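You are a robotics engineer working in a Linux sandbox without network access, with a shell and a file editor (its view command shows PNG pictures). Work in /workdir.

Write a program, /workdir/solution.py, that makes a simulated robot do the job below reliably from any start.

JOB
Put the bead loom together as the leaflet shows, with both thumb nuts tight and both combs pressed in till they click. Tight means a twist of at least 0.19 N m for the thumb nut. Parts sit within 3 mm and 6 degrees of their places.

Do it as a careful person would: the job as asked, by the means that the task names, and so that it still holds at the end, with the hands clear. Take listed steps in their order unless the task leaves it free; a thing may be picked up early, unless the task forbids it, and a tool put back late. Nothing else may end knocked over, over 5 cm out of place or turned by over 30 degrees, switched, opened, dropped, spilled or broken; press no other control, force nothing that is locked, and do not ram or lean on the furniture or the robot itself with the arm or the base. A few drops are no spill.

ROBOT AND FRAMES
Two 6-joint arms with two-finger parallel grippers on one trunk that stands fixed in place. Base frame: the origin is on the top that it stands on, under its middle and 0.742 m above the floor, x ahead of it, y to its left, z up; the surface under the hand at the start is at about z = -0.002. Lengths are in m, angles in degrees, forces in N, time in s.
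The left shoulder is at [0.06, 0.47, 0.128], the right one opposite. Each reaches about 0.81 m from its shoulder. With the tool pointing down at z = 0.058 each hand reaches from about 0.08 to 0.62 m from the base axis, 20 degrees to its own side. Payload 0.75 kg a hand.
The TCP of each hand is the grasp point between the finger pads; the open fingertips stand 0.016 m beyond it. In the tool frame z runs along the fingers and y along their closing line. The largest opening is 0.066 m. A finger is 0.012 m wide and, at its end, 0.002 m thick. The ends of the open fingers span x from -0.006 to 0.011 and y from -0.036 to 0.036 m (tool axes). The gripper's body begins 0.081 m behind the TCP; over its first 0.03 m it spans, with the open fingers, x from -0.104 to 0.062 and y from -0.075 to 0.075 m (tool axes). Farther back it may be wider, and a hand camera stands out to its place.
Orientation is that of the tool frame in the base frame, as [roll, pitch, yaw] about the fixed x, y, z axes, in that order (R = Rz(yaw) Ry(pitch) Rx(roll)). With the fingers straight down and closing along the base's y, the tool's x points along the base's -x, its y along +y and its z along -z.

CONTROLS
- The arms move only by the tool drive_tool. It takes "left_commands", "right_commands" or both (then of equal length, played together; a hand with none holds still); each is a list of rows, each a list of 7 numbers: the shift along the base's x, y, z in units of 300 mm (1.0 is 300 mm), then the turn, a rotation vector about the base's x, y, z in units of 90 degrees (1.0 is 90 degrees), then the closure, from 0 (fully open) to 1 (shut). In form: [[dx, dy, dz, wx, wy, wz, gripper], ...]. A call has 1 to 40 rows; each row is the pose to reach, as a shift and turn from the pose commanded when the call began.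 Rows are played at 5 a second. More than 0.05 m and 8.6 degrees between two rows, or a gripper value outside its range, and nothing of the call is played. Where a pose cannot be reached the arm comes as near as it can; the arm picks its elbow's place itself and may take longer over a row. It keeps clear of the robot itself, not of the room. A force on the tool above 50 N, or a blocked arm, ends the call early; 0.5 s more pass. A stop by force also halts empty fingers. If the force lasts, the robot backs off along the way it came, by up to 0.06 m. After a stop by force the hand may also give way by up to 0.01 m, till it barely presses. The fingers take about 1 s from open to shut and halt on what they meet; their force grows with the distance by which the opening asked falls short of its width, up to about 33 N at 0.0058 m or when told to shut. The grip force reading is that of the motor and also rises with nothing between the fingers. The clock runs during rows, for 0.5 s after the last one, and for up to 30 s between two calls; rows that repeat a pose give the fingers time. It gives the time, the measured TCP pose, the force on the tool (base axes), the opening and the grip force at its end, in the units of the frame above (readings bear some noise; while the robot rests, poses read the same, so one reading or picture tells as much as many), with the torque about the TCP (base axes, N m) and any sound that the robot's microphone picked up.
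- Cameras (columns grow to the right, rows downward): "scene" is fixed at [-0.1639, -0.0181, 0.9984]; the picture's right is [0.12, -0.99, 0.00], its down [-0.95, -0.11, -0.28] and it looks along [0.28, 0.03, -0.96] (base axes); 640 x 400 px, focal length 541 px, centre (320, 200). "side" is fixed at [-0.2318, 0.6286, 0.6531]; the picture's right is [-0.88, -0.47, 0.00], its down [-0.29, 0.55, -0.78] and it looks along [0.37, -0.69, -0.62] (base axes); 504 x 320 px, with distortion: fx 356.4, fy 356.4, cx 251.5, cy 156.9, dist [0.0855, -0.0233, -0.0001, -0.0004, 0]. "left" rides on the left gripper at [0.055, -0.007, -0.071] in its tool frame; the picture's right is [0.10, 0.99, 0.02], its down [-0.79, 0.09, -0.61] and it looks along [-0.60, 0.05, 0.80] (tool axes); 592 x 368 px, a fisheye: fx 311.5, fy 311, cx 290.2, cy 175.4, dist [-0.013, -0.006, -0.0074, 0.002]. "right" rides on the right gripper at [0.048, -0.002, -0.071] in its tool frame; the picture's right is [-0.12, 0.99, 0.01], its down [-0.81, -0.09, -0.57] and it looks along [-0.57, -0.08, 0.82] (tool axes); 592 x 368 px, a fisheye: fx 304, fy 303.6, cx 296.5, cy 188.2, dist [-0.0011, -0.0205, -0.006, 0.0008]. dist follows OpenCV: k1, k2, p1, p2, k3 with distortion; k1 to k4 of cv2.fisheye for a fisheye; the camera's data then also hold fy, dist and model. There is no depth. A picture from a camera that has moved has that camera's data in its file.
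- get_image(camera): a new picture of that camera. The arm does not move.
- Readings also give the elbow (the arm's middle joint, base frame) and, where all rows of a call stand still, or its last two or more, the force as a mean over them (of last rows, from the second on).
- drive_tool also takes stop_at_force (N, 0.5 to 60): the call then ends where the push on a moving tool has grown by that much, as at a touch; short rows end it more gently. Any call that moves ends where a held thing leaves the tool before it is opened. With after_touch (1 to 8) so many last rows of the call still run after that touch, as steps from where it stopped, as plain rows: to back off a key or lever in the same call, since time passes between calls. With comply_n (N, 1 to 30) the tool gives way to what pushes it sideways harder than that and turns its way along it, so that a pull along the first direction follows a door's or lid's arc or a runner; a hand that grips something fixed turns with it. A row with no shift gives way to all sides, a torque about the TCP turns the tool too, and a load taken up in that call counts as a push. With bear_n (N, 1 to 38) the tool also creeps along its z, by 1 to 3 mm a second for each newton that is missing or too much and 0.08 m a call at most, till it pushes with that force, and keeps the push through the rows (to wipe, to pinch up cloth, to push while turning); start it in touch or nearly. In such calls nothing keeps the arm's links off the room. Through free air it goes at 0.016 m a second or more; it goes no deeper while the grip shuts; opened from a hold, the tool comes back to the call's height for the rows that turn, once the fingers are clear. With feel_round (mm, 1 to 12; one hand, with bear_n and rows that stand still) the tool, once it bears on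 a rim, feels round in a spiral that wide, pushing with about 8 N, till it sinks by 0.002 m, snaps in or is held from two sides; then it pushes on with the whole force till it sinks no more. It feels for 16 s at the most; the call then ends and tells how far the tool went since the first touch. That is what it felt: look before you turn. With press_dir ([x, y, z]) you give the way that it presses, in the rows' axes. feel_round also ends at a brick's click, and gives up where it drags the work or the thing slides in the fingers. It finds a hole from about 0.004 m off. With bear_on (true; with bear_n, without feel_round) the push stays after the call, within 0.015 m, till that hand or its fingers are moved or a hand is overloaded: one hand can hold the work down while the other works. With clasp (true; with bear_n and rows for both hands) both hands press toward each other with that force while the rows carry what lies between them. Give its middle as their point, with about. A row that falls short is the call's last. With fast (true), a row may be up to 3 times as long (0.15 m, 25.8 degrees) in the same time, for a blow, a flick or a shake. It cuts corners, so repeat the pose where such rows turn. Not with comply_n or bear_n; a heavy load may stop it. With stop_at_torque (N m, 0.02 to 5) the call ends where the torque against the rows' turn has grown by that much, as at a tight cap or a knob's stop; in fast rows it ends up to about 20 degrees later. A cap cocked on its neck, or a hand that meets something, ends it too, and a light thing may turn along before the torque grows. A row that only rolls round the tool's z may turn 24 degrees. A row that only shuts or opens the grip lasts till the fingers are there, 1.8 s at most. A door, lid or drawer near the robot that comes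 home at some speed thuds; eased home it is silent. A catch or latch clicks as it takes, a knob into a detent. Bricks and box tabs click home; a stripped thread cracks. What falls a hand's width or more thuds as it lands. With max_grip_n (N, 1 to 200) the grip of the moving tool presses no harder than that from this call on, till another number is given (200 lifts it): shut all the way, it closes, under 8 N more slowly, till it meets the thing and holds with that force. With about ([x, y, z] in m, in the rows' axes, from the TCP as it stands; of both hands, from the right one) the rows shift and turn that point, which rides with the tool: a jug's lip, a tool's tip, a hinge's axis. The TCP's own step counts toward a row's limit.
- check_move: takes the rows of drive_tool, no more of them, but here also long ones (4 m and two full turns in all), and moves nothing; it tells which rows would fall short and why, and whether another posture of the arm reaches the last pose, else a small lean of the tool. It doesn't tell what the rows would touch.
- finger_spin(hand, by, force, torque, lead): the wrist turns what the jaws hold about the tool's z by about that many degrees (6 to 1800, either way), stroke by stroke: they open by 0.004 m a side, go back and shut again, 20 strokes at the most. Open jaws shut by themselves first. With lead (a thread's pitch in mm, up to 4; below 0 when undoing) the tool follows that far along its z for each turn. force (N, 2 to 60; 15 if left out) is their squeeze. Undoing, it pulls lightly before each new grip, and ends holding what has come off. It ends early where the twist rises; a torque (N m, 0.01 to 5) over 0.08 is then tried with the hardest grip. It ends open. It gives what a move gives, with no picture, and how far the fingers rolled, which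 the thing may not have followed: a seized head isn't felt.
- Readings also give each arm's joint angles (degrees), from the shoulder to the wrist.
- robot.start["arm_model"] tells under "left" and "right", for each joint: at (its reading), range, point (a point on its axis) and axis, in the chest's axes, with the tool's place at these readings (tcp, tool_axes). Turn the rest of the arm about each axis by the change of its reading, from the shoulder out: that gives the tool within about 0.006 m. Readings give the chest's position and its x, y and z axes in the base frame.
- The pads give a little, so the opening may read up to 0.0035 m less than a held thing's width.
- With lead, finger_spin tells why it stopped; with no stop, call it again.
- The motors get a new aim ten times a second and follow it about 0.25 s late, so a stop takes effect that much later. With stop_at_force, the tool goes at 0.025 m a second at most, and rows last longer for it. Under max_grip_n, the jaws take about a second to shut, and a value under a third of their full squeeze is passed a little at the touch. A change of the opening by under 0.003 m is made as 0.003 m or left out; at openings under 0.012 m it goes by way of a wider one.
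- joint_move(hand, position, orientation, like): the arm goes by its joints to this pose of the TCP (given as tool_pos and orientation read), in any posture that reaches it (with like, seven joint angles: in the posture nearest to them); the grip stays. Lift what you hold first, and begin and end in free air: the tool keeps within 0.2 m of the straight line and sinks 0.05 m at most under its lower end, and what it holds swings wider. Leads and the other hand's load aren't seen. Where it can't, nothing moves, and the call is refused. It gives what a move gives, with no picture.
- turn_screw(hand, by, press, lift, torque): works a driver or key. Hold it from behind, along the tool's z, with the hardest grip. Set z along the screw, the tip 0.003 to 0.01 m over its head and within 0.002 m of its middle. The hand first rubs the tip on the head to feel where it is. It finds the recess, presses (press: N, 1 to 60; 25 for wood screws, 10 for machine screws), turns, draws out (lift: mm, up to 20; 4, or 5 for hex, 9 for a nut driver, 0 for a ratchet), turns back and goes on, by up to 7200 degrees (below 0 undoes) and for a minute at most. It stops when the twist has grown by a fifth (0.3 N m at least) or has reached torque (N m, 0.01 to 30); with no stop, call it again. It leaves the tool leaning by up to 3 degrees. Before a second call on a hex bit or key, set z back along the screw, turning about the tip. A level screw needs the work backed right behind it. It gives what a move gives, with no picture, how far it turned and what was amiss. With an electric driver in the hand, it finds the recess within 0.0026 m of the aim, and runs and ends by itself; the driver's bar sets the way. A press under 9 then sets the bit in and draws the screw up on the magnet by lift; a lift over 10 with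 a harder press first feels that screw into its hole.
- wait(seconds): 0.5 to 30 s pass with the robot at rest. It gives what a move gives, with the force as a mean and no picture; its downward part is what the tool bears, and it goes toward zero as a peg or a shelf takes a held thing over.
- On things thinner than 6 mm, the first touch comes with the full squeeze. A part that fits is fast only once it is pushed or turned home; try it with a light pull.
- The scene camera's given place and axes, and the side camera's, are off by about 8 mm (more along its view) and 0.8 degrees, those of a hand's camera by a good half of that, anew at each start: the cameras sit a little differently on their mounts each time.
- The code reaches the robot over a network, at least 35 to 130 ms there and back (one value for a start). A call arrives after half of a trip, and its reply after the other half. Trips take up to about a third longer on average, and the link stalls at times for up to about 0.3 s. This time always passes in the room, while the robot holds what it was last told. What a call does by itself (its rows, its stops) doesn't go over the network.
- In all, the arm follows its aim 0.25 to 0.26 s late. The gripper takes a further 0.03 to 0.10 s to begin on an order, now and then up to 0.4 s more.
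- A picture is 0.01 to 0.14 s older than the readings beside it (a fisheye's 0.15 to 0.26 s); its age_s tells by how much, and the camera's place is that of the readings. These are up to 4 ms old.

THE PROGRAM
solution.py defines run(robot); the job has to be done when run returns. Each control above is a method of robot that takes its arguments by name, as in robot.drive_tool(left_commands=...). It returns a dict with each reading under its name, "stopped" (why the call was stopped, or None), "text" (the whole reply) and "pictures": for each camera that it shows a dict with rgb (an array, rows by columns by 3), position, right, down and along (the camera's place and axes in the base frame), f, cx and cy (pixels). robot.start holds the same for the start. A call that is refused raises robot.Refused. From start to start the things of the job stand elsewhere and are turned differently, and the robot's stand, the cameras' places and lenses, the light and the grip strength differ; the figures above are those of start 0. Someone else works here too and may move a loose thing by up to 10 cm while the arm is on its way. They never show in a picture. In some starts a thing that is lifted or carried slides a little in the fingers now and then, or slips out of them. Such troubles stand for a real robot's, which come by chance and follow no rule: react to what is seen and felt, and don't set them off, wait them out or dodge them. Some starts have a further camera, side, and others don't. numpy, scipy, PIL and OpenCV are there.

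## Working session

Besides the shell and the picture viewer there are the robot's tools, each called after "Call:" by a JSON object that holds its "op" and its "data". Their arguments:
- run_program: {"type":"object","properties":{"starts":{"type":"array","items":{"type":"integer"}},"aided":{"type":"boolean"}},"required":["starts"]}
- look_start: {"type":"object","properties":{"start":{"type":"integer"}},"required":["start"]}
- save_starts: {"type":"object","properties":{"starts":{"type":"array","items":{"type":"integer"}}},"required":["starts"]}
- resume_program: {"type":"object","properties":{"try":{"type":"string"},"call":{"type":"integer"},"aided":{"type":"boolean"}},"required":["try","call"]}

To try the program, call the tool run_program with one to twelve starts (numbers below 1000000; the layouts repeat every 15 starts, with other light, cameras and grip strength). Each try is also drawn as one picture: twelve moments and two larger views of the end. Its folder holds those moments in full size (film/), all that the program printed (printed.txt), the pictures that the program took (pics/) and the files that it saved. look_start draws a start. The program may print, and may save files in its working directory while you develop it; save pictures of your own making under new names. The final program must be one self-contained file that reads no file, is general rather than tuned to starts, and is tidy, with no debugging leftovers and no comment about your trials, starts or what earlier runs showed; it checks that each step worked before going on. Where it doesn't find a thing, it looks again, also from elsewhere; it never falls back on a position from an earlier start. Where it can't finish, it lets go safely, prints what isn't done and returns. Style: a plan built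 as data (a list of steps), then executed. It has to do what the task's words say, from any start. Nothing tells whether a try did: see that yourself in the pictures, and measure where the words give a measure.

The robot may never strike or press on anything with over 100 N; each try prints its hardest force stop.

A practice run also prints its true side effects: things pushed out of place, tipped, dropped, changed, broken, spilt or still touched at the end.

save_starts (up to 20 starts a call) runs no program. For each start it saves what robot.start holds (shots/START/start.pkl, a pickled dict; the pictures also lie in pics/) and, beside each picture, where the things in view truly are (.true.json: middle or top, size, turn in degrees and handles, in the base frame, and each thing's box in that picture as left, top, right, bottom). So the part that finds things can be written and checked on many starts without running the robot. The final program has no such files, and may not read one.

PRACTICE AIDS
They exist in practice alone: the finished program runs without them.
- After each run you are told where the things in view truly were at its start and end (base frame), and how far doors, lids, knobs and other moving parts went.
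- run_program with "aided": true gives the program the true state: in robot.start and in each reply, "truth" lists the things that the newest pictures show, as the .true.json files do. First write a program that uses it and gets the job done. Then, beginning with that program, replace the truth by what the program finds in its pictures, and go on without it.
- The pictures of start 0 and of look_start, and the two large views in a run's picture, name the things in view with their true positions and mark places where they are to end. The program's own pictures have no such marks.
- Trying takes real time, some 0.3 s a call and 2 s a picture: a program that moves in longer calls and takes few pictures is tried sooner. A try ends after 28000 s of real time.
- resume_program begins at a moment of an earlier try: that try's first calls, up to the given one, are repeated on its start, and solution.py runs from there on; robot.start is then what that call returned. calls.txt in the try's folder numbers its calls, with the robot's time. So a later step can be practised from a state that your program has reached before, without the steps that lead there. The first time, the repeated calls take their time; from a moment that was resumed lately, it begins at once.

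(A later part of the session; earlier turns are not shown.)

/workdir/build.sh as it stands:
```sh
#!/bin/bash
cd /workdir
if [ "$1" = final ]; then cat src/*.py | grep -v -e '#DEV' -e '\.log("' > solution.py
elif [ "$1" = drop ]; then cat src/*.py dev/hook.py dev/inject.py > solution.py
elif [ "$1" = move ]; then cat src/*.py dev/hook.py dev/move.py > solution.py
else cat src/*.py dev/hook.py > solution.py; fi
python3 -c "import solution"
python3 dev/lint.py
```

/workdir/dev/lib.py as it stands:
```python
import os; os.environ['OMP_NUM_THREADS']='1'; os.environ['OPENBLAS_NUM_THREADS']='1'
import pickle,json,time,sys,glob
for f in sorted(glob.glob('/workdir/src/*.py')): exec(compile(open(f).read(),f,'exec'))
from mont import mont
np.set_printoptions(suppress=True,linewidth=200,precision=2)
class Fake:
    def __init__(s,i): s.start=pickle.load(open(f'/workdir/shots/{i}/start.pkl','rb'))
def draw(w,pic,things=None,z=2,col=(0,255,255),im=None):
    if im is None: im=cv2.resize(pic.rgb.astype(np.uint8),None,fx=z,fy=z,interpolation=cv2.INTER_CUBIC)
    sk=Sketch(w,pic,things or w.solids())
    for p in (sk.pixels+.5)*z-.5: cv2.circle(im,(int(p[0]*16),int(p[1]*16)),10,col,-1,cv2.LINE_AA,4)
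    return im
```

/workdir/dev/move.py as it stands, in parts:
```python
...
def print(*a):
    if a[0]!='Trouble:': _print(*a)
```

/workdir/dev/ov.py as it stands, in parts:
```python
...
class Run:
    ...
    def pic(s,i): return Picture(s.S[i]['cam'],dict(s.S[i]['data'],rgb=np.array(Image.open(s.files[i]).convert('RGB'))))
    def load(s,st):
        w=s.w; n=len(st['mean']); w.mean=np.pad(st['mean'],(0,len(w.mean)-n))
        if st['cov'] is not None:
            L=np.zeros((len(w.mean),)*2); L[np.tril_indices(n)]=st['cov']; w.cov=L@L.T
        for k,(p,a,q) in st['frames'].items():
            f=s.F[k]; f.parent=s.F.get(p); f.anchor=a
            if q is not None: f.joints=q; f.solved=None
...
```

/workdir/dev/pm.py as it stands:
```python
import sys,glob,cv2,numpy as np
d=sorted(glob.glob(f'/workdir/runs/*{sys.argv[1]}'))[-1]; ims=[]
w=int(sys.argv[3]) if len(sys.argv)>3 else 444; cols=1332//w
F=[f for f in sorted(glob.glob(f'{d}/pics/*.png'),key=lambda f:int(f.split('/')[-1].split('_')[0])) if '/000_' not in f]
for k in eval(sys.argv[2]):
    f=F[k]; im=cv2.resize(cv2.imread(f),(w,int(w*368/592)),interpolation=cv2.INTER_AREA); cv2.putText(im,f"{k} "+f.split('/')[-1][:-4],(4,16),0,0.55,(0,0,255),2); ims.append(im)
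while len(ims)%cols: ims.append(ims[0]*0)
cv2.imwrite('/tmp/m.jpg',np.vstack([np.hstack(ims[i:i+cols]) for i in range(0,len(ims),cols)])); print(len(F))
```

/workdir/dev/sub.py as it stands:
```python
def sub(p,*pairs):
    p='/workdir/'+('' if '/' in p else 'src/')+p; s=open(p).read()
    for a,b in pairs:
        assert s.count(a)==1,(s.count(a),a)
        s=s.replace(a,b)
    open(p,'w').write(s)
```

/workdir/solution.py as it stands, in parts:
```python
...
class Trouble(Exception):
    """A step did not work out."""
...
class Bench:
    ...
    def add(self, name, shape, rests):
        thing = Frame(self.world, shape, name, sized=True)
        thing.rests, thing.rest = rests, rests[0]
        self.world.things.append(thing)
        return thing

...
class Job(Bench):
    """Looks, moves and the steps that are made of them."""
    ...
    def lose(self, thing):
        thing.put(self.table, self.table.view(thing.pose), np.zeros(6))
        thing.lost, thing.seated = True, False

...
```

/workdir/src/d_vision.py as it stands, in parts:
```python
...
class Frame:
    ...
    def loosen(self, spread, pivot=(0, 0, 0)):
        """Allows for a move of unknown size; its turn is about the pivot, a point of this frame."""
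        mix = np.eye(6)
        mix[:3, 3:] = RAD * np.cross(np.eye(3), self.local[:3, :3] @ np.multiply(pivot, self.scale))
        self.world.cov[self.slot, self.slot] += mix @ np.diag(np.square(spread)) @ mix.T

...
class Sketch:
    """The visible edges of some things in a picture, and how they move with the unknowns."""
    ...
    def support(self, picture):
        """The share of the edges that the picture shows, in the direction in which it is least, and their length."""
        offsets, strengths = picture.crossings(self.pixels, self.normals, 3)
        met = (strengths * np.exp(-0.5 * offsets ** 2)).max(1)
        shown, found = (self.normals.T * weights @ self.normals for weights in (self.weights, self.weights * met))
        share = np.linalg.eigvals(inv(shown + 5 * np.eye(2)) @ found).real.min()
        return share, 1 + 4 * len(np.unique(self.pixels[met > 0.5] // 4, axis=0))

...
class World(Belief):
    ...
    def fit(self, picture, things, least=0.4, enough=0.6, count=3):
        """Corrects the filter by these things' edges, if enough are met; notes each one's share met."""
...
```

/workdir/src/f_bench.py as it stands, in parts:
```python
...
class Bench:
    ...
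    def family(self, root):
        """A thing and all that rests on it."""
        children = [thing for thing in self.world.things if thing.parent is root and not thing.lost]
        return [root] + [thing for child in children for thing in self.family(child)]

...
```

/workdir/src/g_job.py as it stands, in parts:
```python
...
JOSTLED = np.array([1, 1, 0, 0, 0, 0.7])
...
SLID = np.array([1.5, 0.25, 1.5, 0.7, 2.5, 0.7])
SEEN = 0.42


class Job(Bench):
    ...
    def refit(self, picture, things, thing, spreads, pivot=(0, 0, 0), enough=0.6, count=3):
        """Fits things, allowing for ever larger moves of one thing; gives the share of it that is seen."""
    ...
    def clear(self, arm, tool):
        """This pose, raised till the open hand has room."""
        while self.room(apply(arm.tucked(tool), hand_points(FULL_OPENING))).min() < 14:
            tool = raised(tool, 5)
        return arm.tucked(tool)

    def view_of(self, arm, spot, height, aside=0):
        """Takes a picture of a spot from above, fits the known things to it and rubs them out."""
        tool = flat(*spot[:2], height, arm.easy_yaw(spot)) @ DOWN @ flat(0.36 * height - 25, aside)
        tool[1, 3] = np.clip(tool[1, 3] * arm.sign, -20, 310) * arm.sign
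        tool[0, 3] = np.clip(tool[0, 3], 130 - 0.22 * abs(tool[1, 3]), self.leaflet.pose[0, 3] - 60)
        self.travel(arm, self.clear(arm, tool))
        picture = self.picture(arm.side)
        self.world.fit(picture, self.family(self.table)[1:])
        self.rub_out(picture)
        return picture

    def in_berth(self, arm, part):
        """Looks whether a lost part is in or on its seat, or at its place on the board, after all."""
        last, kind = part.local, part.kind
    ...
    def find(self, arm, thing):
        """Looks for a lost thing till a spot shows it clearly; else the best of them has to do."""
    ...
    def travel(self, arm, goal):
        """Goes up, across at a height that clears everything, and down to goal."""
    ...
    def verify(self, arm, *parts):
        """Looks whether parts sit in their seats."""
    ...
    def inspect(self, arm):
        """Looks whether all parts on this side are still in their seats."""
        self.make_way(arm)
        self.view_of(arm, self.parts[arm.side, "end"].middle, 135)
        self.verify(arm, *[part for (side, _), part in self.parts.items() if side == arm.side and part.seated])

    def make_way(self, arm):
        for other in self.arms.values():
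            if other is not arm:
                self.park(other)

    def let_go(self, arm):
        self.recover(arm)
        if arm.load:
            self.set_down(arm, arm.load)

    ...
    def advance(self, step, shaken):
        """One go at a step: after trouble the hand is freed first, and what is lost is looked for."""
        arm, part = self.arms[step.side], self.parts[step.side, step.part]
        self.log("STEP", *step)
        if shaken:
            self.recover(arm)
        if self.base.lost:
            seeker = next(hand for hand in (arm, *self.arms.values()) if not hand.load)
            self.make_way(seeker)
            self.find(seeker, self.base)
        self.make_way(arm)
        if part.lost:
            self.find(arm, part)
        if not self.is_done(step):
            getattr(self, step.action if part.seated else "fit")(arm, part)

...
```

```bash
cd /workdir && for s in 54 57 58 59 60 62 64 66 67 68 69 70; do echo -n "$s: "; tac runs/025_start$s/trace.txt | grep -m4 "  fit " | tac | sed -n '2p;4p' | sed 's/ *fit //; s/ s=[0-9.]*//; s/[RL]board[^ ]* //g; s/ (.*//; s/roller/ro/g; s/comb/co/g; s/0\././g' | tr '\n' '|'; echo; done; for r in 021_start49:left 021_start50:left 022_start10:right 022_start3:left 025_start59:right 025_start66:right 025_start67:left 025_start69:right; do echo "$r"; python3 dev/br.py ${r%:*} "STEP fit ${r#*:} roller" "# seated" T | tr '|' '\n' | awk '/<roller/{if(($2 ~ /,-/) == ("'${r#*:}'"=="right")) r=$0} /<base/{b=$0} /touch|down|seen/{printf "%s%s%s;", $1" "$2" "$3" "$4, r, b; b=""; r=""} /look base/{printf "%s/%s ",$3,$4}'; echo; done
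```

```text
54: .70 chi 3 base:.73/201 Rend:.77/293 Rnut:.67/80 Rco:.63/147 Rro:.56/67 Rspool:.68/34|.65 chi 12 base:.92/209 Rend:.83/80 Rnut:.59/46 Rro:.60/3 Rspool:.67/104 Lend:.61/292 Lnut:.66/74 Lco:.65/174 Lro:.56/85|
57: .73 chi 3 base:.96/150 Rend:.74/276 Rnut:.68/64 Rco:.72/203 Rro:.63/96 Rspool:.64/113 Lend:.81/116 Lnut:.67/45 Lco:.67/5|.58 chi 12 base:.62/214 Rspool:.59/40 Lend:.71/307 Lnut:.62/91 Lco:.69/184 Lro:.55/82|
58: .69 chi 6 base:.93/150 Rend:.74/231 Rnut:.63/75 Rco:.75/198 Rro:.61/55 Rspool:.66/113 Lend:.81/116 Lnut:.63/45 Lco:.48/74|.62 chi 20 base:.88/159 Rend:.77/52 Rnut:.60/49 Rco:.40/35 Rspool:.68/105 Lend:.71/341 Lnut:.62/79 Lco:.72/182 Lro:.65/88|
59: .65 chi 4 base:.66/180 Rend:.69/282 Rnut:.71/60 Rco:.69/151 Rro:.68/80 Rspool:.70/95 Lend:.77/133 Lnut:.65/43 Lco:.45/68 Lro:.62/5|.63 chi 4 base:.69/178 Rspool:.56/45 Lend:.66/315 Lnut:.62/84 Lco:.59/160 Lro:.62/82|
60: .61 chi 17 base:.91/138 Rend:.66/245 Rnut:.63/77 Rco:.63/177 Rro:.52/76 Rspool:.59/105 Lend:.79/119 Lnut:.62/47 Lco:.42/72 Lro:.78/4|.59 chi 18 base:.94/127 Rend:.75/95 Rnut:.54/50 Rco:.42/71 Rspool:.58/108 Lend:.61/332 Lnut:.55/83 Lco:.65/181 Lro:.64/94|
62: .59 chi 16 base:.84/144 Rend:.65/276 Rnut:.63/75 Rco:.66/148 Rro:.52/75 Rspool:.62/95 Lend:.85/90 Lnut:.61/47 Lco:.38/69|.63 chi 16 base:.73/148 Rend:.71/136 Rnut:.61/46 Rco:.51/14 Rro:.45/5 Rspool:.67/98 Lend:.67/294 Lnut:.67/71 Lco:.67/161 Lro:.67/80|
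64: .65 chi 8 base:.92/117 Rend:.64/304 Rnut:.61/83 Rco:.74/192 Rro:.54/86 Rspool:.68/112 Lend:.77/151 Lnut:.61/48 Lco:.49/77 Lro:.55/5|.55 chi 21 base:.81/92 Rend:.69/83 Rnut:.60/57 Rco:.34/52 Rspool:.57/124 Lend:.59/309 Lnut:.60/102 Lco:.68/217 Lro:.48/84|
66: .65 chi 7 base:.87/168 Rend:.65/298 Rnut:.67/72 Rco:.67/197 Rro:.50/95 Rspool:.69/113 Lend:.80/116 Lnut:.62/45 Lco:.69/16|.56 chi 27 base:.81/170 Rend:.75/63 Rnut:.56/53 Rco:.42/48 Rspool:.61/112 Lend:.66/352 Lnut:.64/90 Lco:.61/186 Lro:.61/93|
67: .64 chi 15 base:.73/195 Rend:.70/239 Rnut:.69/54 Rco:.69/145 Rro:.53/72 Rspool:.67/92 Lend:.83/98 Lnut:.68/40 Lco:.57/14|.65 chi 7 base:.66/141 Rspool:.63/60 Lend:.72/321 Lnut:.66/90 Lco:.70/174 Lro:.57/84|
68: .68 chi 3 base:.75/178 Rend:.65/262 Rnut:.68/70 Rco:.69/138 Rro:.63/73 Rspool:.63/92 Lend:.82/131 Lnut:.66/46 Lco:.49/68 Lro:.55/6|.54 chi 52 base:.68/228 Rend:.65/129 Rnut:.58/57 Rco:.35/43 Rro:.65/12 Rspool:.56/75 Lend:.70/329 Lnut:.61/87 Lco:.67/163 Lro:.68/71|
69: .64 chi 3 base:.60/178 Rend:.72/325 Rnut:.67/85 Rco:.69/164 Rro:.58/79 Rspool:.68/66|.60 chi 25 base:.81/201 Rend:.73/114 Rnut:.60/44 Rco:.49/68 Rspool:.62/97 Lend:.69/271 Lnut:.59/70 Lco:.69/158 Lro:.53/87|
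70: .60 chi 11 base:.83/147 Rend:.68/290 Rnut:.66/81 Rco:.56/154 Rro:.44/80 Rspool:.59/104 Lend:.80/40 Lnut:.64/39 Lco:.34/9|.63 chi 9 base:.69/205 Rend:.82/102 Rnut:.62/43 Rco:.52/50 Rspool:.58/93 Lend:.59/236 Lnut:.71/55 Lco:.57/140 Lro:.65/69|
021_start49:left
0.7/3 0.7/1 touch [0.7 -2.4 15.7 <roller 224,164,70 -96 18> ;down [-1.6 -0.7 8.2 <roller 221,166,62 -97 19> ;down [-2.5 -0.5 3.1 <roller 220,166,57 -97 19>  <base 207,22,20 -95 0> ;0.7/1 seen [-0.2 0.8 4.3;0.8/1 touch [0.3 -1.6 15.3 <roller 222,163,69 -96 20>  <base 208,21,20 -96 0> ;down [2.1 -1.8 8.2 <roller 224,163,62 -96 20>  <base 209,19,20 -96 0> ;down [2.3 -3.7 3.1 <roller 224,161,57 -97 20>  <base 210,18,20 -96 0> ;0.8/1 seen [-0.1 0.4 4.2;0.8/1 touch [0.8 -0.1 -0.4 <roller 227,160,53 -96 18>  <base 211,17,20 -96 0> ;0.8/1 seen [0.8 0.2 0.2;0.8/1 
021_start50:left
0.0/3 0.6/1 0.6/3 touch [-0.2 -1.6 13.1 <roller 131,134,72 -95 19> ;down [1.7 -1.0 6.2 <roller 133,135,67 -100 26>  <base 120,-3,25 -95 0> ;718:bear_n=4 feel_round=3 press_dir=[0, 0,;down [-1.4 1.0 4.6 <roller 130,138,67 -99 25>  <base 119,0,25 -94 0> ;0.6/3 seen [0.3 0.3 10.7;0.7/1 touch [0.2 0.1 0.7 <roller 130,138,56 -94 15> ;0.6/1 seen [0.7 0.3 0.3;0.7/1 
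022_start10:right
0.7/1 0.7/1 touch [1.0 0.4 17.1 <roller 213,-86,63 -68 20>  <base 165,30,18 -68 0> ;down [-0.4 -1.1 8.9 <roller 211,-87,56 -64 23> ;down [-1.4 -4.9 3.3 <roller 210,-91,50 -67 22>  <base 166,26,18 -69 0> ;0.7/1 seen [-0.2 -0.7 4.7;0.8/1 touch [1.1 -0.3 16.6 <roller 211,-90,62 -69 19> ;down [0.4 0.3 13.9 <roller 211,-90,60 -68 21> ;down [1.2 1.7 3.1 <roller 211,-88,50 -67 21>  <base 166,28,18 -69 0> ;0.7/1 seen [-0.4 -0.6 4.2;0.8/1 touch [0.7 -0.6 0.8 <roller 212,-88,46 -69 20> ;0.7/1 seen [0.5 -0.2 0.5;0.7/1 
022_start3:left
0.6/1 0.6/1 touch [0.0 -0.4 14.5 <roller 216,137,64 -100 22> ;down [0.4 1.4 10.8 <roller 217,140,61 -99 21>  <base 192,8,19 -101 0> ;619:bear_n=4 feel_round=3 press_dir=[0, 0,;down [-1.8 4.8 10.6 <roller 214,143,61 -97 22>  <base 192,11,19 -100 0> ;0.6/1 seen [0.1 2.9 11.5;0.7/1 touch [-0.8 0.6 0.5 <roller 212,142,50 -99 21>  <base 192,12,19 -99 0> ;0.6/1 seen [-0.7 0.5 0.6;0.7/1 
025_start59:right
0.8/1 0.8/1 touch [0.0 -0.1 17.4 <roller 146,-108,69 -103 13> ;down [-1.1 3.5 3.4 <roller 145,-104,56 -102 15>  <base 176,25,21 -104 0> ;599:bear_n=4 feel_round=3 press_dir=[0, 0,;down [3.3 -6.4 3.3 <roller 149,-114,55 -101 15>  <base 178,16,21 -102 0> ;0.7/1 seen [-0.7 -0.6 4.6;0.8/1 touch [0.3 -0.6 0.6 <roller 150,-119,52 -102 14>  <base 178,11,21 -102 0> ;0.7/1 seen [0.0 -0.1 0.7;0.8/1 
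025_start66:right
0.7/1 0.7/1 touch [-0.8 -0.5 11.1 <roller 109,-115,70 -95 18> ;down [-5.8 2.7 1.7 <roller 104,-112,61 -94 17>  <base 118,30,25 -96 0> ;0.6/1 seen [-0.4 -0.3 4.4;0.7/1 touch [0.1 -0.6 0.2 <roller 104,-113,57 -96 16>  <base 118,29,25 -96 0> ;0.6/1 seen [-0.4 -0.5 1.5;0.7/1 
025_start67:left
0.8/1 0.8/1 touch [0.9 -0.3 8.9 <roller 212,152,62 -146 66> ;774:bear_n=4 feel_round=3 press_dir=[0, 0,;down [1.0 3.7 9.5 <roller 212,157,64 -145 66>  <base 162,31,22 -111 0> ;776:bear_n=4 feel_round=3 press_dir=[0, 0,;down [1.4 4.8 9.9 <roller 212,158,64 -141 67>  <base 163,30,22 -111 0> ;0.7/1 seen [2.9 3.6 12.1;0.8/1 touch [0.1 0.2 0.7 <roller 209,153,53 -111 65>  <base 163,29,22 -111 0> ;0.7/1 seen [0.1 0.1 0.9;0.8/1 
025_start69:right
0.7/1 0.7/1 touch [0.4 2.8 15.6 <roller 207,-122,69 -73 23>  <base 168,3,23 -73 0> ;down [0.4 1.3 9.5 <roller 206,-124,63 -73 23>  <base 168,4,23 -73 0> ;down [0.6 3.1 3.4 <roller 207,-122,57 -72 24>  <base 169,5,23 -73 0> ;0.7/1 seen [-0.4 -0.7 4.7;0.8/1 touch [0.3 1.1 15.0 <roller 207,-121,68 -74 22>  <base 168,5,23 -73 0> ;685:bear_n=4 feel_round=3 press_dir=[0, 0,;down [1.3 -2.5 8.9 <roller 208,-125,62 -74 23>  <base 170,4,23 -74 0> ;down [1.1 -1.8 3.3 <roller 208,-124,57 -73 21>  <base 172,4,23 -75 0> ;0.7/1 seen [-0.1 -0.6 4.2;0.8/1 touch [-0.3 -0.5 -0.1 <roller 208,-123,53 -75 21>  <base 172,4,23 -74 0> ;0.7/1 seen [-0.3 -0.3 0.2;0.7/1 
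```

```bash
cd /workdir/dev && cat > insp.py <<'EOF'
from ov import *
import time
for s in (54,58,60,62,64,66,68,70):
    r=Run(f'025_start{s}'); j=r.job; w=r.w; line=f'{s}:'
    for i in (len(r.S)-4,len(r.S)-2):
        p,p2=r.pic(i),r.pic(i+1); side=p.camera
        for mode in (0,1):
            r.load(r.S[i]['fits'][0][1])
            for t in w.things: t.lost=False
            if mode:
                j.base.loosen([1.5,1.5,1,0.5,0.5,1])
                for part in j.parts.values(): part.loosen(np.full(6,0.5))
            w.fit(p,j.family(j.table)[1:])
            j.base.loosen([1.5,1.5,0,0,0,2]); w.fit(p2,j.family(j.table)[1:])
            fam=j.family(j.base); sh=sum(t.share*t.shown for t in fam)/(sum(t.shown for t in fam)+3)
            P=[j.parts[side,k] for k in('end','nut','comb','roller')]
            line+=f" {side[0]}{mode} {sh:.2f}["+','.join(f'{t.share*100:.0f}' for t in P)+']'+('('+','.join(f'{Sketch(w,p2,[t]).support(p2)[0]*100:.0f}' for t in P)+')' if mode else '')
    print(line)
EOF
python3 insp.py; sed -n '/def support/,/^class/p' ../src/d_vision.py; grep -n -A6 "def sits" ../src/c_models.py; grep -n -A12 "def loosen" ../src/d_vision.py
```

```text
54: r0 0.72[77,84,63,56] r1 0.75[77,84,65,55](73,65,60,54) l0 0.71[61,82,65,57] l1 0.76[67,88,70,59](62,68,64,56)
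58: r0 0.75[74,78,75,61] r1 0.77[76,84,79,65](68,62,77,58) l0 0.73[71,77,72,65] l1 0.76[72,88,74,66](70,67,67,60)
60: r0 0.68[66,79,63,52] r1 0.70[66,82,65,53](61,63,65,51) l0 0.66[61,69,65,64] l1 0.70[64,83,69,64](59,66,64,57)
62: r0 0.68[65,79,65,52] r1 0.72[69,81,70,62](59,63,67,61) l0 0.70[67,84,67,67] l1 0.74[70,89,70,68](63,67,66,67)
64: r0 0.70[64,76,74,54] r1 0.73[66,80,78,55](65,64,76,55) l0 0.63[59,75,68,48] l1 0.67[60,79,69,51](53,60,60,52)
66: r0 0.71[65,83,67,50] r1 0.71[68,84,72,54](60,62,71,55) l0 0.67[66,80,61,61] l1 0.72[67,83,65,62](61,66,58,56)
68: r0 0.70[65,84,69,62] r1 0.72[67,86,71,66](62,66,70,63) l0 0.67[69,76,68,68] l1 0.71[71,83,72,68](75,67,72,59)
70: r0 0.67[68,82,56,44] r1 0.70[69,85,59,48](65,66,59,51) l0 0.65[59,90,56,66] l1 0.70[65,91,56,66](56,66,58,63)
    def support(self, picture):
        """The share of the edges that the picture shows, in the direction in which it is least, and their length."""
        offsets, strengths = picture.crossings(self.pixels, self.normals, 3)
        met = (strengths * np.exp(-0.5 * offsets ** 2)).max(1)
        shown, found = (self.normals.T * weights @ self.normals for weights in (self.weights, self.weights * met))
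        share = np.linalg.eigvals(inv(shown + 5 * np.eye(2)) @ found).real.min()
        return share, 1 + 4 * len(np.unique(self.pixels[met > 0.5] // 4, axis=0))

    def rates(self, directions):
        """How far each pixel moves along its direction for a unit of each unknown."""
        pull = np.einsum("nij,ni->nj", self.lens, np.broadcast_to(directions, self.pixels.shape))
        wrench = np.hstack([pull, np.cross(self.points, pull)])
        rates = np.vstack([wrench[self.owners == index] @ motion for index, motion in enumerate(self.motions)])
        rates[:, 0] += (pull * self.growth).sum(1)
        return rates


class Belief:
154:    def sits(self, off):
155-        """Whether a part that is off its seat by this step is as far in as it goes by itself."""
156-        return off[2] < self.perch + 2.5 and length(off[:2]) < 2.5 and length(off[3:]) < 6
157-
158-
159-def twins(yaws, spins=(0,)):
160-    return [flat(yaw=yaw) @ pose(turn=(0, spin, 0)) for yaw in yaws for spin in spins]
112:    def loosen(self, spread, pivot=(0, 0, 0)):
113-        """Allows for a move of unknown size; its turn is about the pivot, a point of this frame."""
114-        mix = np.eye(6)
115-        mix[:3, 3:] = RAD * np.cross(np.eye(3), self.local[:3, :3] @ np.multiply(pivot, self.scale))
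116-        self.world.cov[self.slot, self.slot] += mix @ np.diag(np.square(spread)) @ mix.T
117-
118-    @property
119-    def known(self):
120-        return not self.lost and (self.parent is None or self.parent.known)
121-
122-    @property
123-    def middle(self):
124-        return apply(self.pose, self.shape.middle * self.scale)
```

```bash
cd /workdir && python3 dev/pm.py 024_start58 "range(70,82)"; grep get_image runs/024_start58/calls.txt | sed -n 71,83p | awk '{printf "%s@%s ",$1,$2}'
```

```text
91
704@982.7 710@989.2 714@992.5 717@996.3 727@1022.2 731@1028.7 735@1036.1 737@1037.7 744@1045.6 748@1050.7 751@1054.0 765@1074.3 769@1079.1 
```

View /tmp/m.jpg

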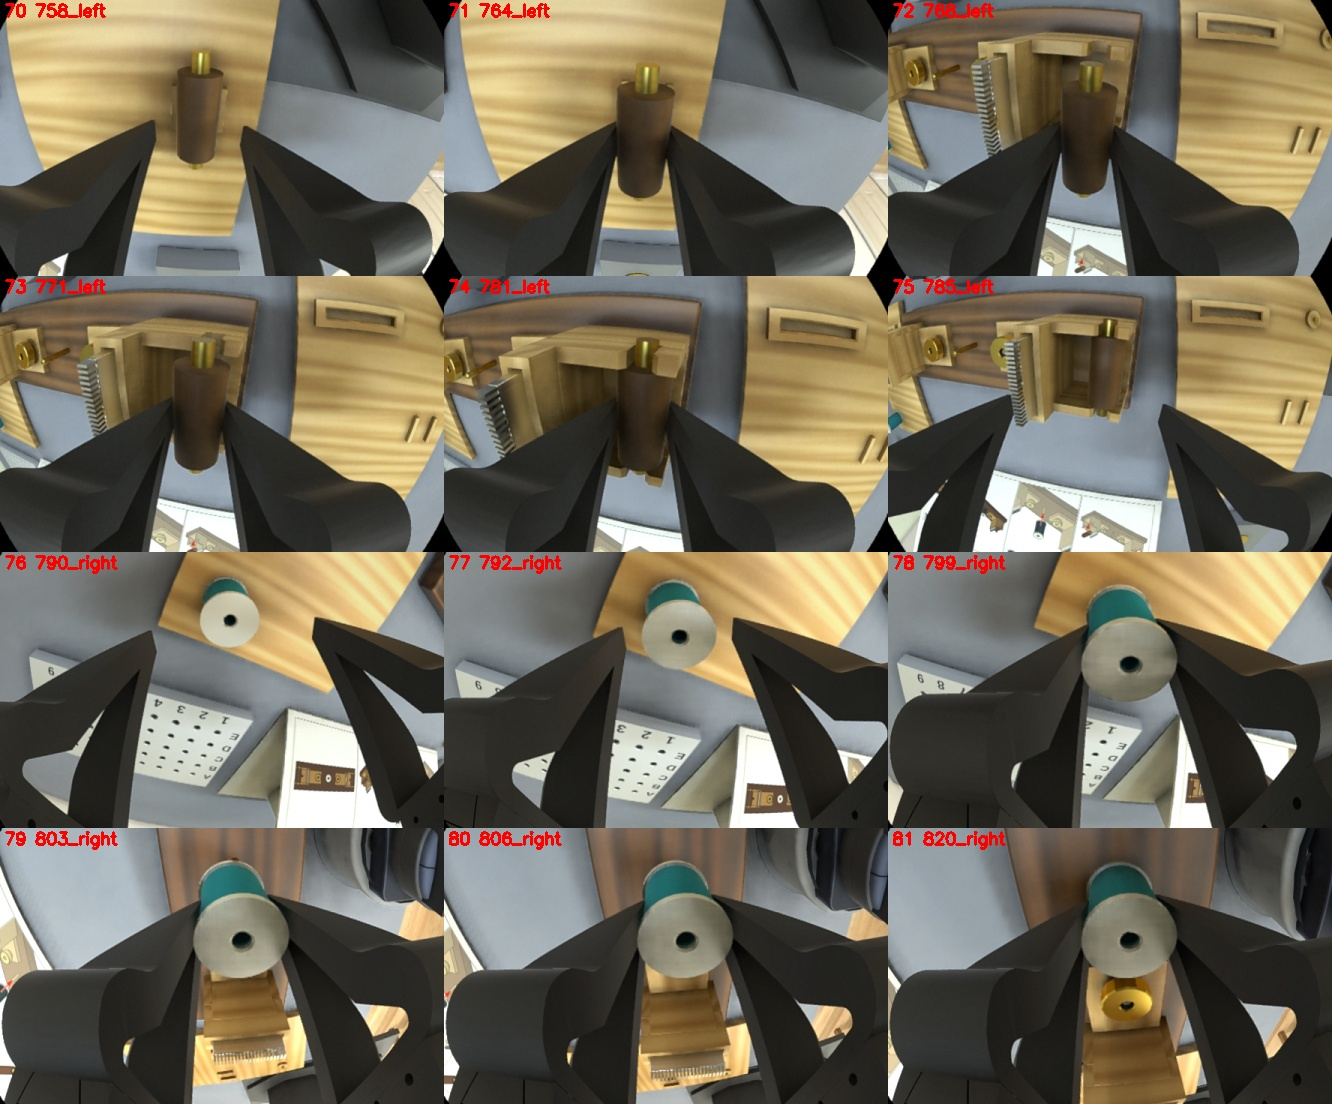

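```bash
cd /workdir/dev && cat ../runs/024_start64/pics/894_left.json | tr -d ' \n' | cut -c1-500; echo; cat > insp2.py <<'EOF'
from ov import *
import time
rng=np.random.default_rng(1); T={}
def share(j):
    fam=j.family(j.base); return sum(t.share*t.shown for t in fam)/(sum(t.shown for t in fam)+3)
for s in (58,64,66,68):
    r=Run(f'025_start{s}'); j=r.job; w=r.w
    for i in (len(r.S)-2,):
        p=r.pic(i); side=p.camera; arm=j.arms[side]
        for k in range(4):
            d=rng.normal(size=6)*[2.5,2.5,2.5,1,1,1]; line=f'{s} {d.round(1)}'
            for mode in (0,1):
                r.load(r.S[i]['fits'][0][1]); w.mean[arm.wrist.slot]+=d; t=time.time()
                for x in w.things: x.lost=False
                things=j.family(j.table)[1:]
                if mode:
                    arm.wrist.loosen([2,2,2,0.8,0.8,0.8])
                    for part in j.family(j.base): part.loosen(np.full(6,0.4))
                else: w.fit(p,things)
                j.base.loosen([1.5,1.5,0,0,0,2]); sh=j.refit(p,things,j.base,np.outer((0,4,12),JOSTLED))
                line+=f" | {sh:.2f}["+','.join(f'{j.parts[side,k].share*100:.0f}' for k in('end','nut','comb','roller'))+f'] {time.time()-t:.0f}s'
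            print(line)
EOF
python3 insp2.py
```

```text
{"position":[0.1643,0.1594,0.1969],"right":[0.7154,0.6916,-0.0989],"down":[0.5848,-0.5156,0.6262],"along":[0.3821,-0.5058,-0.7734],"f":332.6,"cx":297.0,"cy":185.4,"fy":332.1,"dist":[-0.0432,-0.0099,-0.0063,0.0015],"model":"fisheye","age_s":0.217}

58 [ 0.9  2.1  0.8 -1.3  0.9  0.4] | 0.74[71,79,73,64] 2s | 0.76[72,88,74,64] 0s
58 [-1.3  1.5  0.9  0.3  0.   0.5] | 0.74[71,79,73,64] 2s | 0.76[73,88,73,64] 1s
58 [-1.8 -0.4 -1.2  0.6  0.  -0.3] | 0.74[71,79,73,64] 2s | 0.76[72,88,74,64] 1s
58 [-2.  -0.6  0.  -0.3  1.3  1. ] | 0.74[71,79,73,64] 2s | 0.76[73,88,74,64] 0s
64 [-6.8 -4.7 -0.4 -0.4  0.2  0.2] | 0.58[52,77,66,46] 4s | 0.66[60,80,69,49] 1s
64 [ 5.3 -2.8 -0.9  2.   0.6  0.7] | 0.58[59,78,66,47] 4s | 0.66[60,80,69,49] 1s
64 [-1.3 -4.1  0.4  0.1 -1.2 -0.7] | 0.63[59,76,68,47] 2s | 0.66[60,80,69,49] 1s
64 [-0.2 -2.4 -0.2  0.1  0.  -0.5] | 0.63[59,76,68,47] 2s | 0.66[59,80,69,48] 1s
66 [ 1.5  2.2  0.8 -0.8  0.7 -0.5] | 0.69[67,79,62,63] 2s | 0.72[70,82,66,63] 1s
66 [ 2.2 -2.7  2.3 -0.  -1.2 -0.3] | 0.69[67,79,62,63] 2s | 0.71[70,83,60,63] 0s
66 [ 0.1  0.7 -2.5 -1.1  0.2 -0.5] | 0.69[67,79,62,63] 2s | 0.71[70,82,66,63] 0s
66 [ 0.6  1.9 -4.1  0.3  1.2 -0.3] | 0.69[67,79,62,63] 2s | 0.72[70,83,65,63] 0s
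68 [-2.   1.9  0.6  0.9 -0.3 -1.5] | 0.68[70,76,62,67] 1s | 0.74[73,82,80,67] 0s
68 [-0.3 -1.1  1.9  0.2 -1.6 -1.2] | 0.69[71,76,75,67] 1s | 0.74[72,82,81,67] 0s
68 [ 2.2  1.7 -1.6 -0.   0.4  0.5] | 0.69[71,76,77,68] 1s | 0.73[72,82,78,67] 0s
68 [ 2.2  0.6 -0.2 -0.3  1.1 -2.3] | 0.69[69,76,74,66] 1s | 0.73[73,82,79,67] 0s
```

```bash
cd /workdir/dev && sed -n '/^class Picture/,/^class Frame/p' ../src/d_vision.py | head -90; grep get_image ../runs/024_start58/calls.txt | tail -10 | awk '{printf "%s@%s ",$1,$2}'; tail -22 ../runs/024_start58/calls.txt | awk '{printf "%s@%s%s ",$1,$2,substr($4,1,1)}'; sed -n 822,838p ../runs/024_start64/calls.txt | awk '{printf "%s@%s%s ",$1,$2,substr($4,1,1)}'; cd ..; python3 dev/pm.py 024_start58 "range(82,88)"
```

```text
class Picture:
    """One camera picture: its lens, its colours and its edges."""

    BINS = 8

    def __init__(self, camera, data):
        self.camera = camera
        self.rgb = np.asarray(data["rgb"], np.float32)
        self.extent = np.array(self.rgb.shape[1::-1])
        self.given = pose(np.multiply(data["position"], 1000))
        self.given[:3, :3] = Rotation.from_matrix(np.c_[data["right"], data["down"], data["along"]]).as_matrix()
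        self.focal = np.array([data["f"], data.get("fy", data["f"])])
        self.centre = np.array([data["cx"], data["cy"]])
        self.fisheye = data.get("model") == "fisheye"
        self.dist = np.r_[data.get("dist", []), np.zeros(5)]
        mix = np.float32([[0.4, 0.45, 0.15], [0.6, 0, -0.6], [0.35, -0.7, 0.35]])
        smooth = cv2.GaussianBlur(self.rgb @ mix.T, (0, 0), 0.6)
        light = cv2.GaussianBlur(smooth[..., 0], (0, 0), 8)[..., None] + 40
        self.slopes = [cv2.Scharr(smooth, -1, *order) / (32 * light) for order in ((1, 0), (0, 1))]
        self.faint = max(0.012, 2.2 * float(np.median(length(self.slopes[0][::3, ::3]))))
        self.maps = {}

    def project(self, points):
        """Pixels of points that are given in the camera's frame."""
        k = self.dist
        if self.fisheye:
            angle = np.minimum(np.arctan2(length(points[:, :2]), points[:, 2]), 1.35)
            plane = unit(points[:, :2]) * (angle * np.polyval([*k[3::-1], 1], angle ** 2))[:, None]
        else:
            plane = points[:, :2] / np.maximum(points[:, 2:], 1)
            square = np.minimum(length(plane) ** 2, 1.5)
            plane = plane * np.polyval([k[4], k[1], k[0], 1], square)[:, None]
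        return plane * self.focal + self.centre

    def shows(self, pixels):
        inside = np.all((pixels > 4) & (pixels < self.extent - 5), axis=1)
        return inside & (length((pixels - self.centre) / self.focal) < (0.9 if self.fisheye else 9))

    @staticmethod
    def sample(image, pixels):
        return cv2.remap(image, np.float32(pixels), None, cv2.INTER_LINEAR)

    def erase(self, pixels, normals, hulls):
        """Rubs out the edges that run through these pixels, and all edges inside these hulls."""
        mask = np.zeros(self.rgb.shape[:2], np.uint8)
        along = normals[:, ::-1] * [3, -3]
        cv2.polylines(mask, np.int32(np.stack([pixels - along, pixels + along], axis=1) + 0.5), False, 1, 3)
        for hull in hulls:
            cv2.fillConvexPoly(mask, cv2.convexHull(np.int32(hull)), 1)
        self.slopes, self.maps = [slope * (mask == 0)[..., None] for slope in self.slopes], {}

    def crossings(self, pixels, normals, reach):
        """The edges met along each normal: their distances and strengths (0 to 1)."""
        steps = np.arange(-reach - 0.5, reach + 0.6, 0.5)
        line = pixels[:, None] + steps[:, None] * normals[:, None]
        aside = (normals[:, ::-1] * [1.5, -1.5])[:, None]
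        slope = length(sum(self.sample(image, line + k * aside) * normals[:, axis, None, None]
                           for axis, image in enumerate(self.slopes) for k in (-1, 0, 1))) / 3
        before, here, after = slope[:, :-2], slope[:, 1:-1], slope[:, 2:]
        peak = (here > before) & (here >= after)
        fine = np.where(peak, 0.25 * (after - before) / np.maximum(2 * here - before - after, 1e-9), 0)
        rival = cv2.dilate(here, np.ones((1, 11), np.uint8))
        strength = here ** 2 / (here ** 2 + self.faint ** 2) * np.sqrt(here / (rival + 1e-9))
        return steps[1:-1] + fine, peak * strength

    def edge_map(self, slack):
        """For each direction, how well an edge is met within slack pixels, less what chance gives."""
        if slack not in self.maps:
            maps = []
            size = 2 * int(slack) + 1
            for angle in np.arange(self.BINS) * np.pi / self.BINS:
                c, s = float(np.cos(angle)), float(np.sin(angle))
                if (0, angle) not in self.maps:
                    across, along = (cv2.blur(cv2.transform((a * self.slopes[0] + b * self.slopes[1]) ** 2,
                                                            np.ones((1, 3))), (3, 3)) for a, b in ((c, s), (-s, c)))
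                    self.maps[0, angle] = across / (across + 4 * along + (1.7 * self.faint) ** 2)
                near = cv2.dilate(self.maps[0, angle], cv2.getStructuringElement(cv2.MORPH_ELLIPSE, (size, size)))
                near = cv2.GaussianBlur(near, (0, 0), 0.3 + 0.6 * slack) - 0.5 * cv2.blur(near, (41, 41))
                near[[0, -1]] = near[:, [0, -1]] = 0.1
                maps.append(near)
            self.maps[slack] = np.array(maps)
        return self.maps[slack]

    def match(self, pixels, normals, slack):
        """How well each set of pixels lies on edges with these normals."""
        bins = np.round(np.arctan2(normals[:, 1], normals[:, 0]) * self.BINS / np.pi).astype(int) % self.BINS
        spots = np.clip(pixels + 0.5, 0, np.float32(self.extent - 1)).astype(np.int32)
        return self.edge_map(slack)[bins, spots[..., 1], spots[..., 0]]


765@1074.3 769@1079.1 771@1082.0 772@1082.5 775@1088.1 776@1089.0 779@1096.8 780@1097.1 783@1102.2 784@1102.4 764@1074.2d 765@1074.3g 766@1076.1d 767@1077.9d 768@1079.1d 769@1079.1g 770@1081.9d 771@1082.0g 772@1082.5g 773@1085.6d 774@1088.0d 775@1088.1g 776@1089.0g 777@1094.0d 778@1096.8d 779@1096.8g 780@1097.1g 781@1099.7d 782@1102.1d 783@1102.2g 784@1102.4g 785@1104.8d 822@1181.7d 823@1189.0d 824@1190.4d 825@1191.8d 826@1191.9g 827@1194.7d 828@1196.5d 829@1197.6d 830@1197.7g 831@1200.5d 832@1200.5g 833@1201.1g 834@1204.2d 835@1206.4d 836@1206.5g 837@1207.5g 838@1212.5d 91
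```

View /tmp/m.jpg

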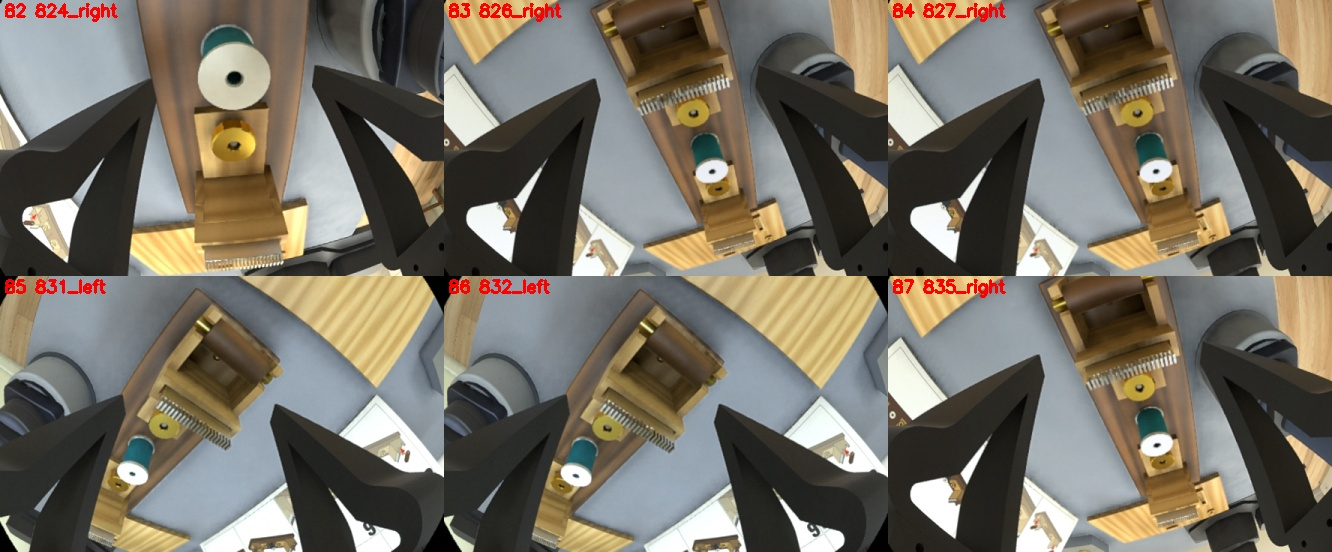

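```bash
cd /workdir/dev && cat > /tmp/e.py <<'EOF'
from sub import sub
sub('g_job.py',
('''    def view_of(self, arm, spot, height, aside=0):
        """Takes a picture of a spot from above, fits the known things to it and rubs them out."""
''','''    def stand_over(self, arm, spot, height, aside=0):
        """Brings a hand's camera to where it looks at a spot from above."""
'''),
('''        self.travel(arm, self.clear(arm, tool))
        picture = self.picture(arm.side)
''','''        self.travel(arm, self.clear(arm, tool))
        arm.wrist.loosen(SWAYED)

    def view_of(self, arm, spot, height, aside=0):
        """Takes a picture of a spot, fits the known things to it and rubs them out."""
        self.stand_over(arm, spot, height, aside)
        picture = self.picture(arm.side)
'''),
('''SEEN = 0.42
''','''SWAYED = np.array([1, 1, 1, 0.4, 0.4, 0.4])
SEEN = 0.42
'''),
('''        self.make_way(arm)
        self.view_of(arm, self.parts[arm.side, "end"].middle, 135)
        self.verify(''','''        self.make_ready(arm)
        self.stand_over(arm, self.parts[arm.side, "end"].middle, 135)
        for part in self.family(self.base):
            part.loosen(0.5 * SWAYED)
        self.verify('''),
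('''    def let_go(self, arm):
''','''    def make_ready(self, arm):
        """Has an empty hand find the base if it is lost, and takes the other hand out of the way."""
        if self.base.lost:
            seeker = next(hand for hand in (arm, *self.arms.values()) if not hand.load)
            self.make_way(seeker)
            self.find(seeker, self.base)
        self.make_way(arm)

    def let_go(self, arm):
'''),
('''        if self.base.lost:
            seeker = next(hand for hand in (arm, *self.arms.values()) if not hand.load)
            self.make_way(seeker)
            self.find(seeker, self.base)
        self.make_way(arm)
        if part.lost:''','''        self.make_ready(arm)
        if part.lost:'''))
EOF
PYTHONPATH=. python3 /tmp/e.py; cd .. && ./build.sh && sed -n '/^class Frame/,/^class Wrist/p' src/d_vision.py; sed -n '/^def base_shape/,/^def end_shape/p' src/c_models.py; grep -n "^[A-Z_, ]* = " src/[abc]*.py | cut -c1-150; sed -n '/^KINDS/,/"nut"/p' src/c_models.py; sed -n '220,245p' src/f_bench.py
```

```text
undefined {'_replace', 'findall'} set() unused {'tighten', '__str__', 'click'} set()
class Frame:
    """A pose that hangs on a parent, with six unknown numbers of correction in the filter."""

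    def __init__(self, world, shape=None, name="", sized=False):
        self.world, self.shape, self.name, self.sized = world, shape, name, sized
        self.slot = world.allot(np.zeros(6))
        self.parent, self.anchor = None, np.eye(4)
        self.share = self.shown = 0
        self.lost = False

    def put(self, parent, local, spread):
        """Starts afresh from this pose in the parent's frame, as unsure as spread says."""
        self.parent, self.anchor = parent, local
        self.world.forget(self.slot, spread)

    def loosen(self, spread, pivot=(0, 0, 0)):
        """Allows for a move of unknown size; its turn is about the pivot, a point of this frame."""
        mix = np.eye(6)
        mix[:3, 3:] = RAD * np.cross(np.eye(3), self.local[:3, :3] @ np.multiply(pivot, self.scale))
        self.world.cov[self.slot, self.slot] += mix @ np.diag(np.square(spread)) @ mix.T

    @property
    def known(self):
        return not self.lost and (self.parent is None or self.parent.known)

    @property
    def middle(self):
        return apply(self.pose, self.shape.middle * self.scale)

    @property
    def points(self):
        """Points on the shape's edges, in this frame and at true size."""
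        return self.shape.outline(np.full(3, 500))[0][::3] * self.scale

    @property
    def scale(self):
        return self.world.size if self.sized else 1.0

    @property
    def local(self):
        return nudged(self.anchor, self.world.mean[self.slot])

    @property
    def pose(self):
        return self.locate()[0]

    def at(self, local):
        """The base frame's view of a pose that is given in this frame, at nominal size."""
        T = local.copy()
        T[:3, 3] *= self.scale
        return self.pose @ T

    def view(self, T):
        """The inverse of at."""
        local = inv(self.pose) @ T
        local[:3, 3] /= self.scale
        return local

    def locate(self):
        """The pose, and its twist for each unknown of the filter."""
        local = self.local
        outer, twists = np.eye(4), np.zeros((6, len(self.world.mean)))
        if self.parent:
            outer, twists = self.parent.locate()
            if self.parent.sized:
                twists[:3, 0] += outer[:3, :3] @ local[:3, 3]
                local[:3, 3] *= self.world.size
        T = outer @ local
        twists[:, self.slot] = free_twists(outer[:3, :3], T[:3, 3])
        return T, twists


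class Wrist(Frame):
def base_shape():
    shape = Shape(4)
    shape.box((-149.9, 149.9), (-44.85, 44.85), (0, 17.3))
    shape.rod((0, 0, BASE_TOP), (0, 0, 46.6), 2.4)
    for sign in (-1, 1):
        shape.rod((sign * STUD, 0, BASE_TOP), (sign * STUD, 0, STUD_TOP - 0.6), 3)
        shape.rod((sign * DOWEL, 0, BASE_TOP), (sign * DOWEL, 0, 24.6), 2.85)
    return shape


def board_shape(sign):
    shape = Shape(4)
    shape.box((-119.8, 119.8), (-74.8, 74.8), (0, BOARD_TOP))
    shape.box((-88, -72), (-65 * sign, -5 * sign), (BOARD_TOP, 18))
    for side in (-1, 1):
        shape.box((-12, 12), (42 * sign + 9.3 * side, 42 * sign + 13.3 * side), (BOARD_TOP, 16.7), edges=False)
    return shape


def leaflet_shape():
    """The leaflet on its stand, from the middle of its lower edge."""
    shape = Shape(4)
    shape.solid([(x, y, z) for x, z in ((0, 0), (134, 265), (193, 0)) for y in (-210, 210)])
    shape.path((67, -210, 132), (0, -210, 0), (0, 210, 0), (67, 210, 132))
    return shape


def end_shape():
src/a_geom.py:16:SIDES = {"right": -1, "left": 1}
src/a_geom.py:17:RAD = np.pi / 180
src/a_geom.py:18:WHOLE_ARM, NO_ELBOW, WRIST = np.array([[1, 1, 1, 1, 1, 1], [0, 1, 0, 1, 1, 1], [0, 0, 0, 1, 1, 1]], bool)
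src/a_geom.py:25:    T = np.eye(4)
src/a_geom.py:95:    T = pose(np.multiply(reply[side + "_tool_pos"], 1000))
src/a_geom.py:119:            T = T @ pose(point, axis * angle) @ pose(-point)
src/c_models.py:5:DOWN = pose(turn=(0, 180, 0))
src/c_models.py:6:FINGERTIP = 16
src/c_models.py:7:PAD, TIP = np.array([4.5, 0, 11]), np.array([4.5, 0, FINGERTIP])
src/c_models.py:8:FULL_OPENING = 66
src/c_models.py:9:BASE_TOP, BOARD_TOP, FOOT_TOP, POST_TOP, COMB_TOP = 18.7, 11.8, 7.6, 59.9, 22.5
src/c_models.py:10:STUD, STUD_TOP, DOWEL, END_MIDDLE, SLOT = 50, 35.8, 120, 91, 6.3
src/c_models.py:163:ROUND = twins(range(0, 360, 10))
src/c_models.py:164:KINDS = {
src/c_models.py:179:JOINT_DRIFT = np.array([0.3, 0.5, 0.6, 0.5, 0.6, 0.4])
src/c_models.py:180:JOINT_PLAY = np.array([0.15, 0.1, 0.1, 0.2, 0.2, 0.2])
src/c_models.py:181:JOINT_STICK = np.array([0.1, 0.9, 0.42, 0.13, 0.22, 0.12])
src/c_models.py:182:JOINT_WANDER = np.array([0.12, 0.25, 0.2, 0.16, 0.22, 0.2])
src/c_models.py:183:JOINT_SAG = np.array([0.155, 0.06])
src/c_models.py:184:JOINT_GIVE = np.array([0.009, 0.009, 0.009, 0.12, 0.12, 0])
src/c_models.py:185:UPPER_ARM, ELBOW_ROOM, WRIST_BEND = 300, 118, 121
KINDS = {
    "end": Kind(end_shape(), (41, -35, BOARD_TOP, 0), "base", (END_MIDDLE, 0, BASE_TOP), 17.6, 0, twins([0]),
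                (Rest(360, (6.7, 0, 45), 15), Rest(360, (6.7, 10, 49), 15, 0, 90, 20),
                 Rest(360, (6.7, -10, 49), 15, 0, -90, -20))),
    "nut": Kind(nut_shape(), (-85, 42, 16, 0), "end", (STUD - END_MIDDLE, 0, FOOT_TOP), 10.4, 5.8, ROUND,
            local = apply(inv(place), np.dstack([GRID, 0 * plan]))
            plan[(abs(local[..., 0]) < 124 * size) & (abs(local[..., 1]) < 79 * size)] = -0.5
        score, place = self.slab_on(plan, size * np.array([150, 45]), range(40, 141, 2), between)
        self.base.put(self.table, place, [15, 15, 0, 0, 0, 4])
        for (side, _), part in self.parts.items():
            part.put(self.boards[side], part.home, [0.3, 0.3, 0, 0, 0, 0.3])
        x, y, _ = sum(board.middle for board in self.boards.values()) / 2
        self.leaflet.put(self.table, flat(x + 160, y), [22, 35, 0, 0, 0, 4])
        for root in (*self.boards.values(), self.base):
            world.fit(picture, self.family(root))
        world.fit(picture, [self.leaflet], enough=0.85, count=10)
        for side, arm in self.arms.items():
            world.fit(Picture(side, start["pictures"][side]), arm.fingers)
```

```bash
cd /workdir && cat > dev/lost.py <<'EOF'


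# ---- development: false alarms at the inspection
_rng=np.random.default_rng(); _M=set(); _inspect=Job.inspect
def _inspect2(j,arm):
    _inspect(j,arm)
    if arm.side not in _M:
        _M.add(arm.side); name=_rng.choice(['end','nut','comb','comb','roller']+['spool']*(arm.side=='right')); j.lose(j.parts[arm.side,name])
        if arm.side=='left' and _rng.random()<.6: j.lose(j.base); name+=' and base'
        raise Trouble('INJECTED '+arm.side+' '+name)
Job.inspect=_inspect2
EOF
cat src/*.py dev/hook.py dev/lost.py > solution.py; python3 -c "import solution"
```

```text
(no output)
```

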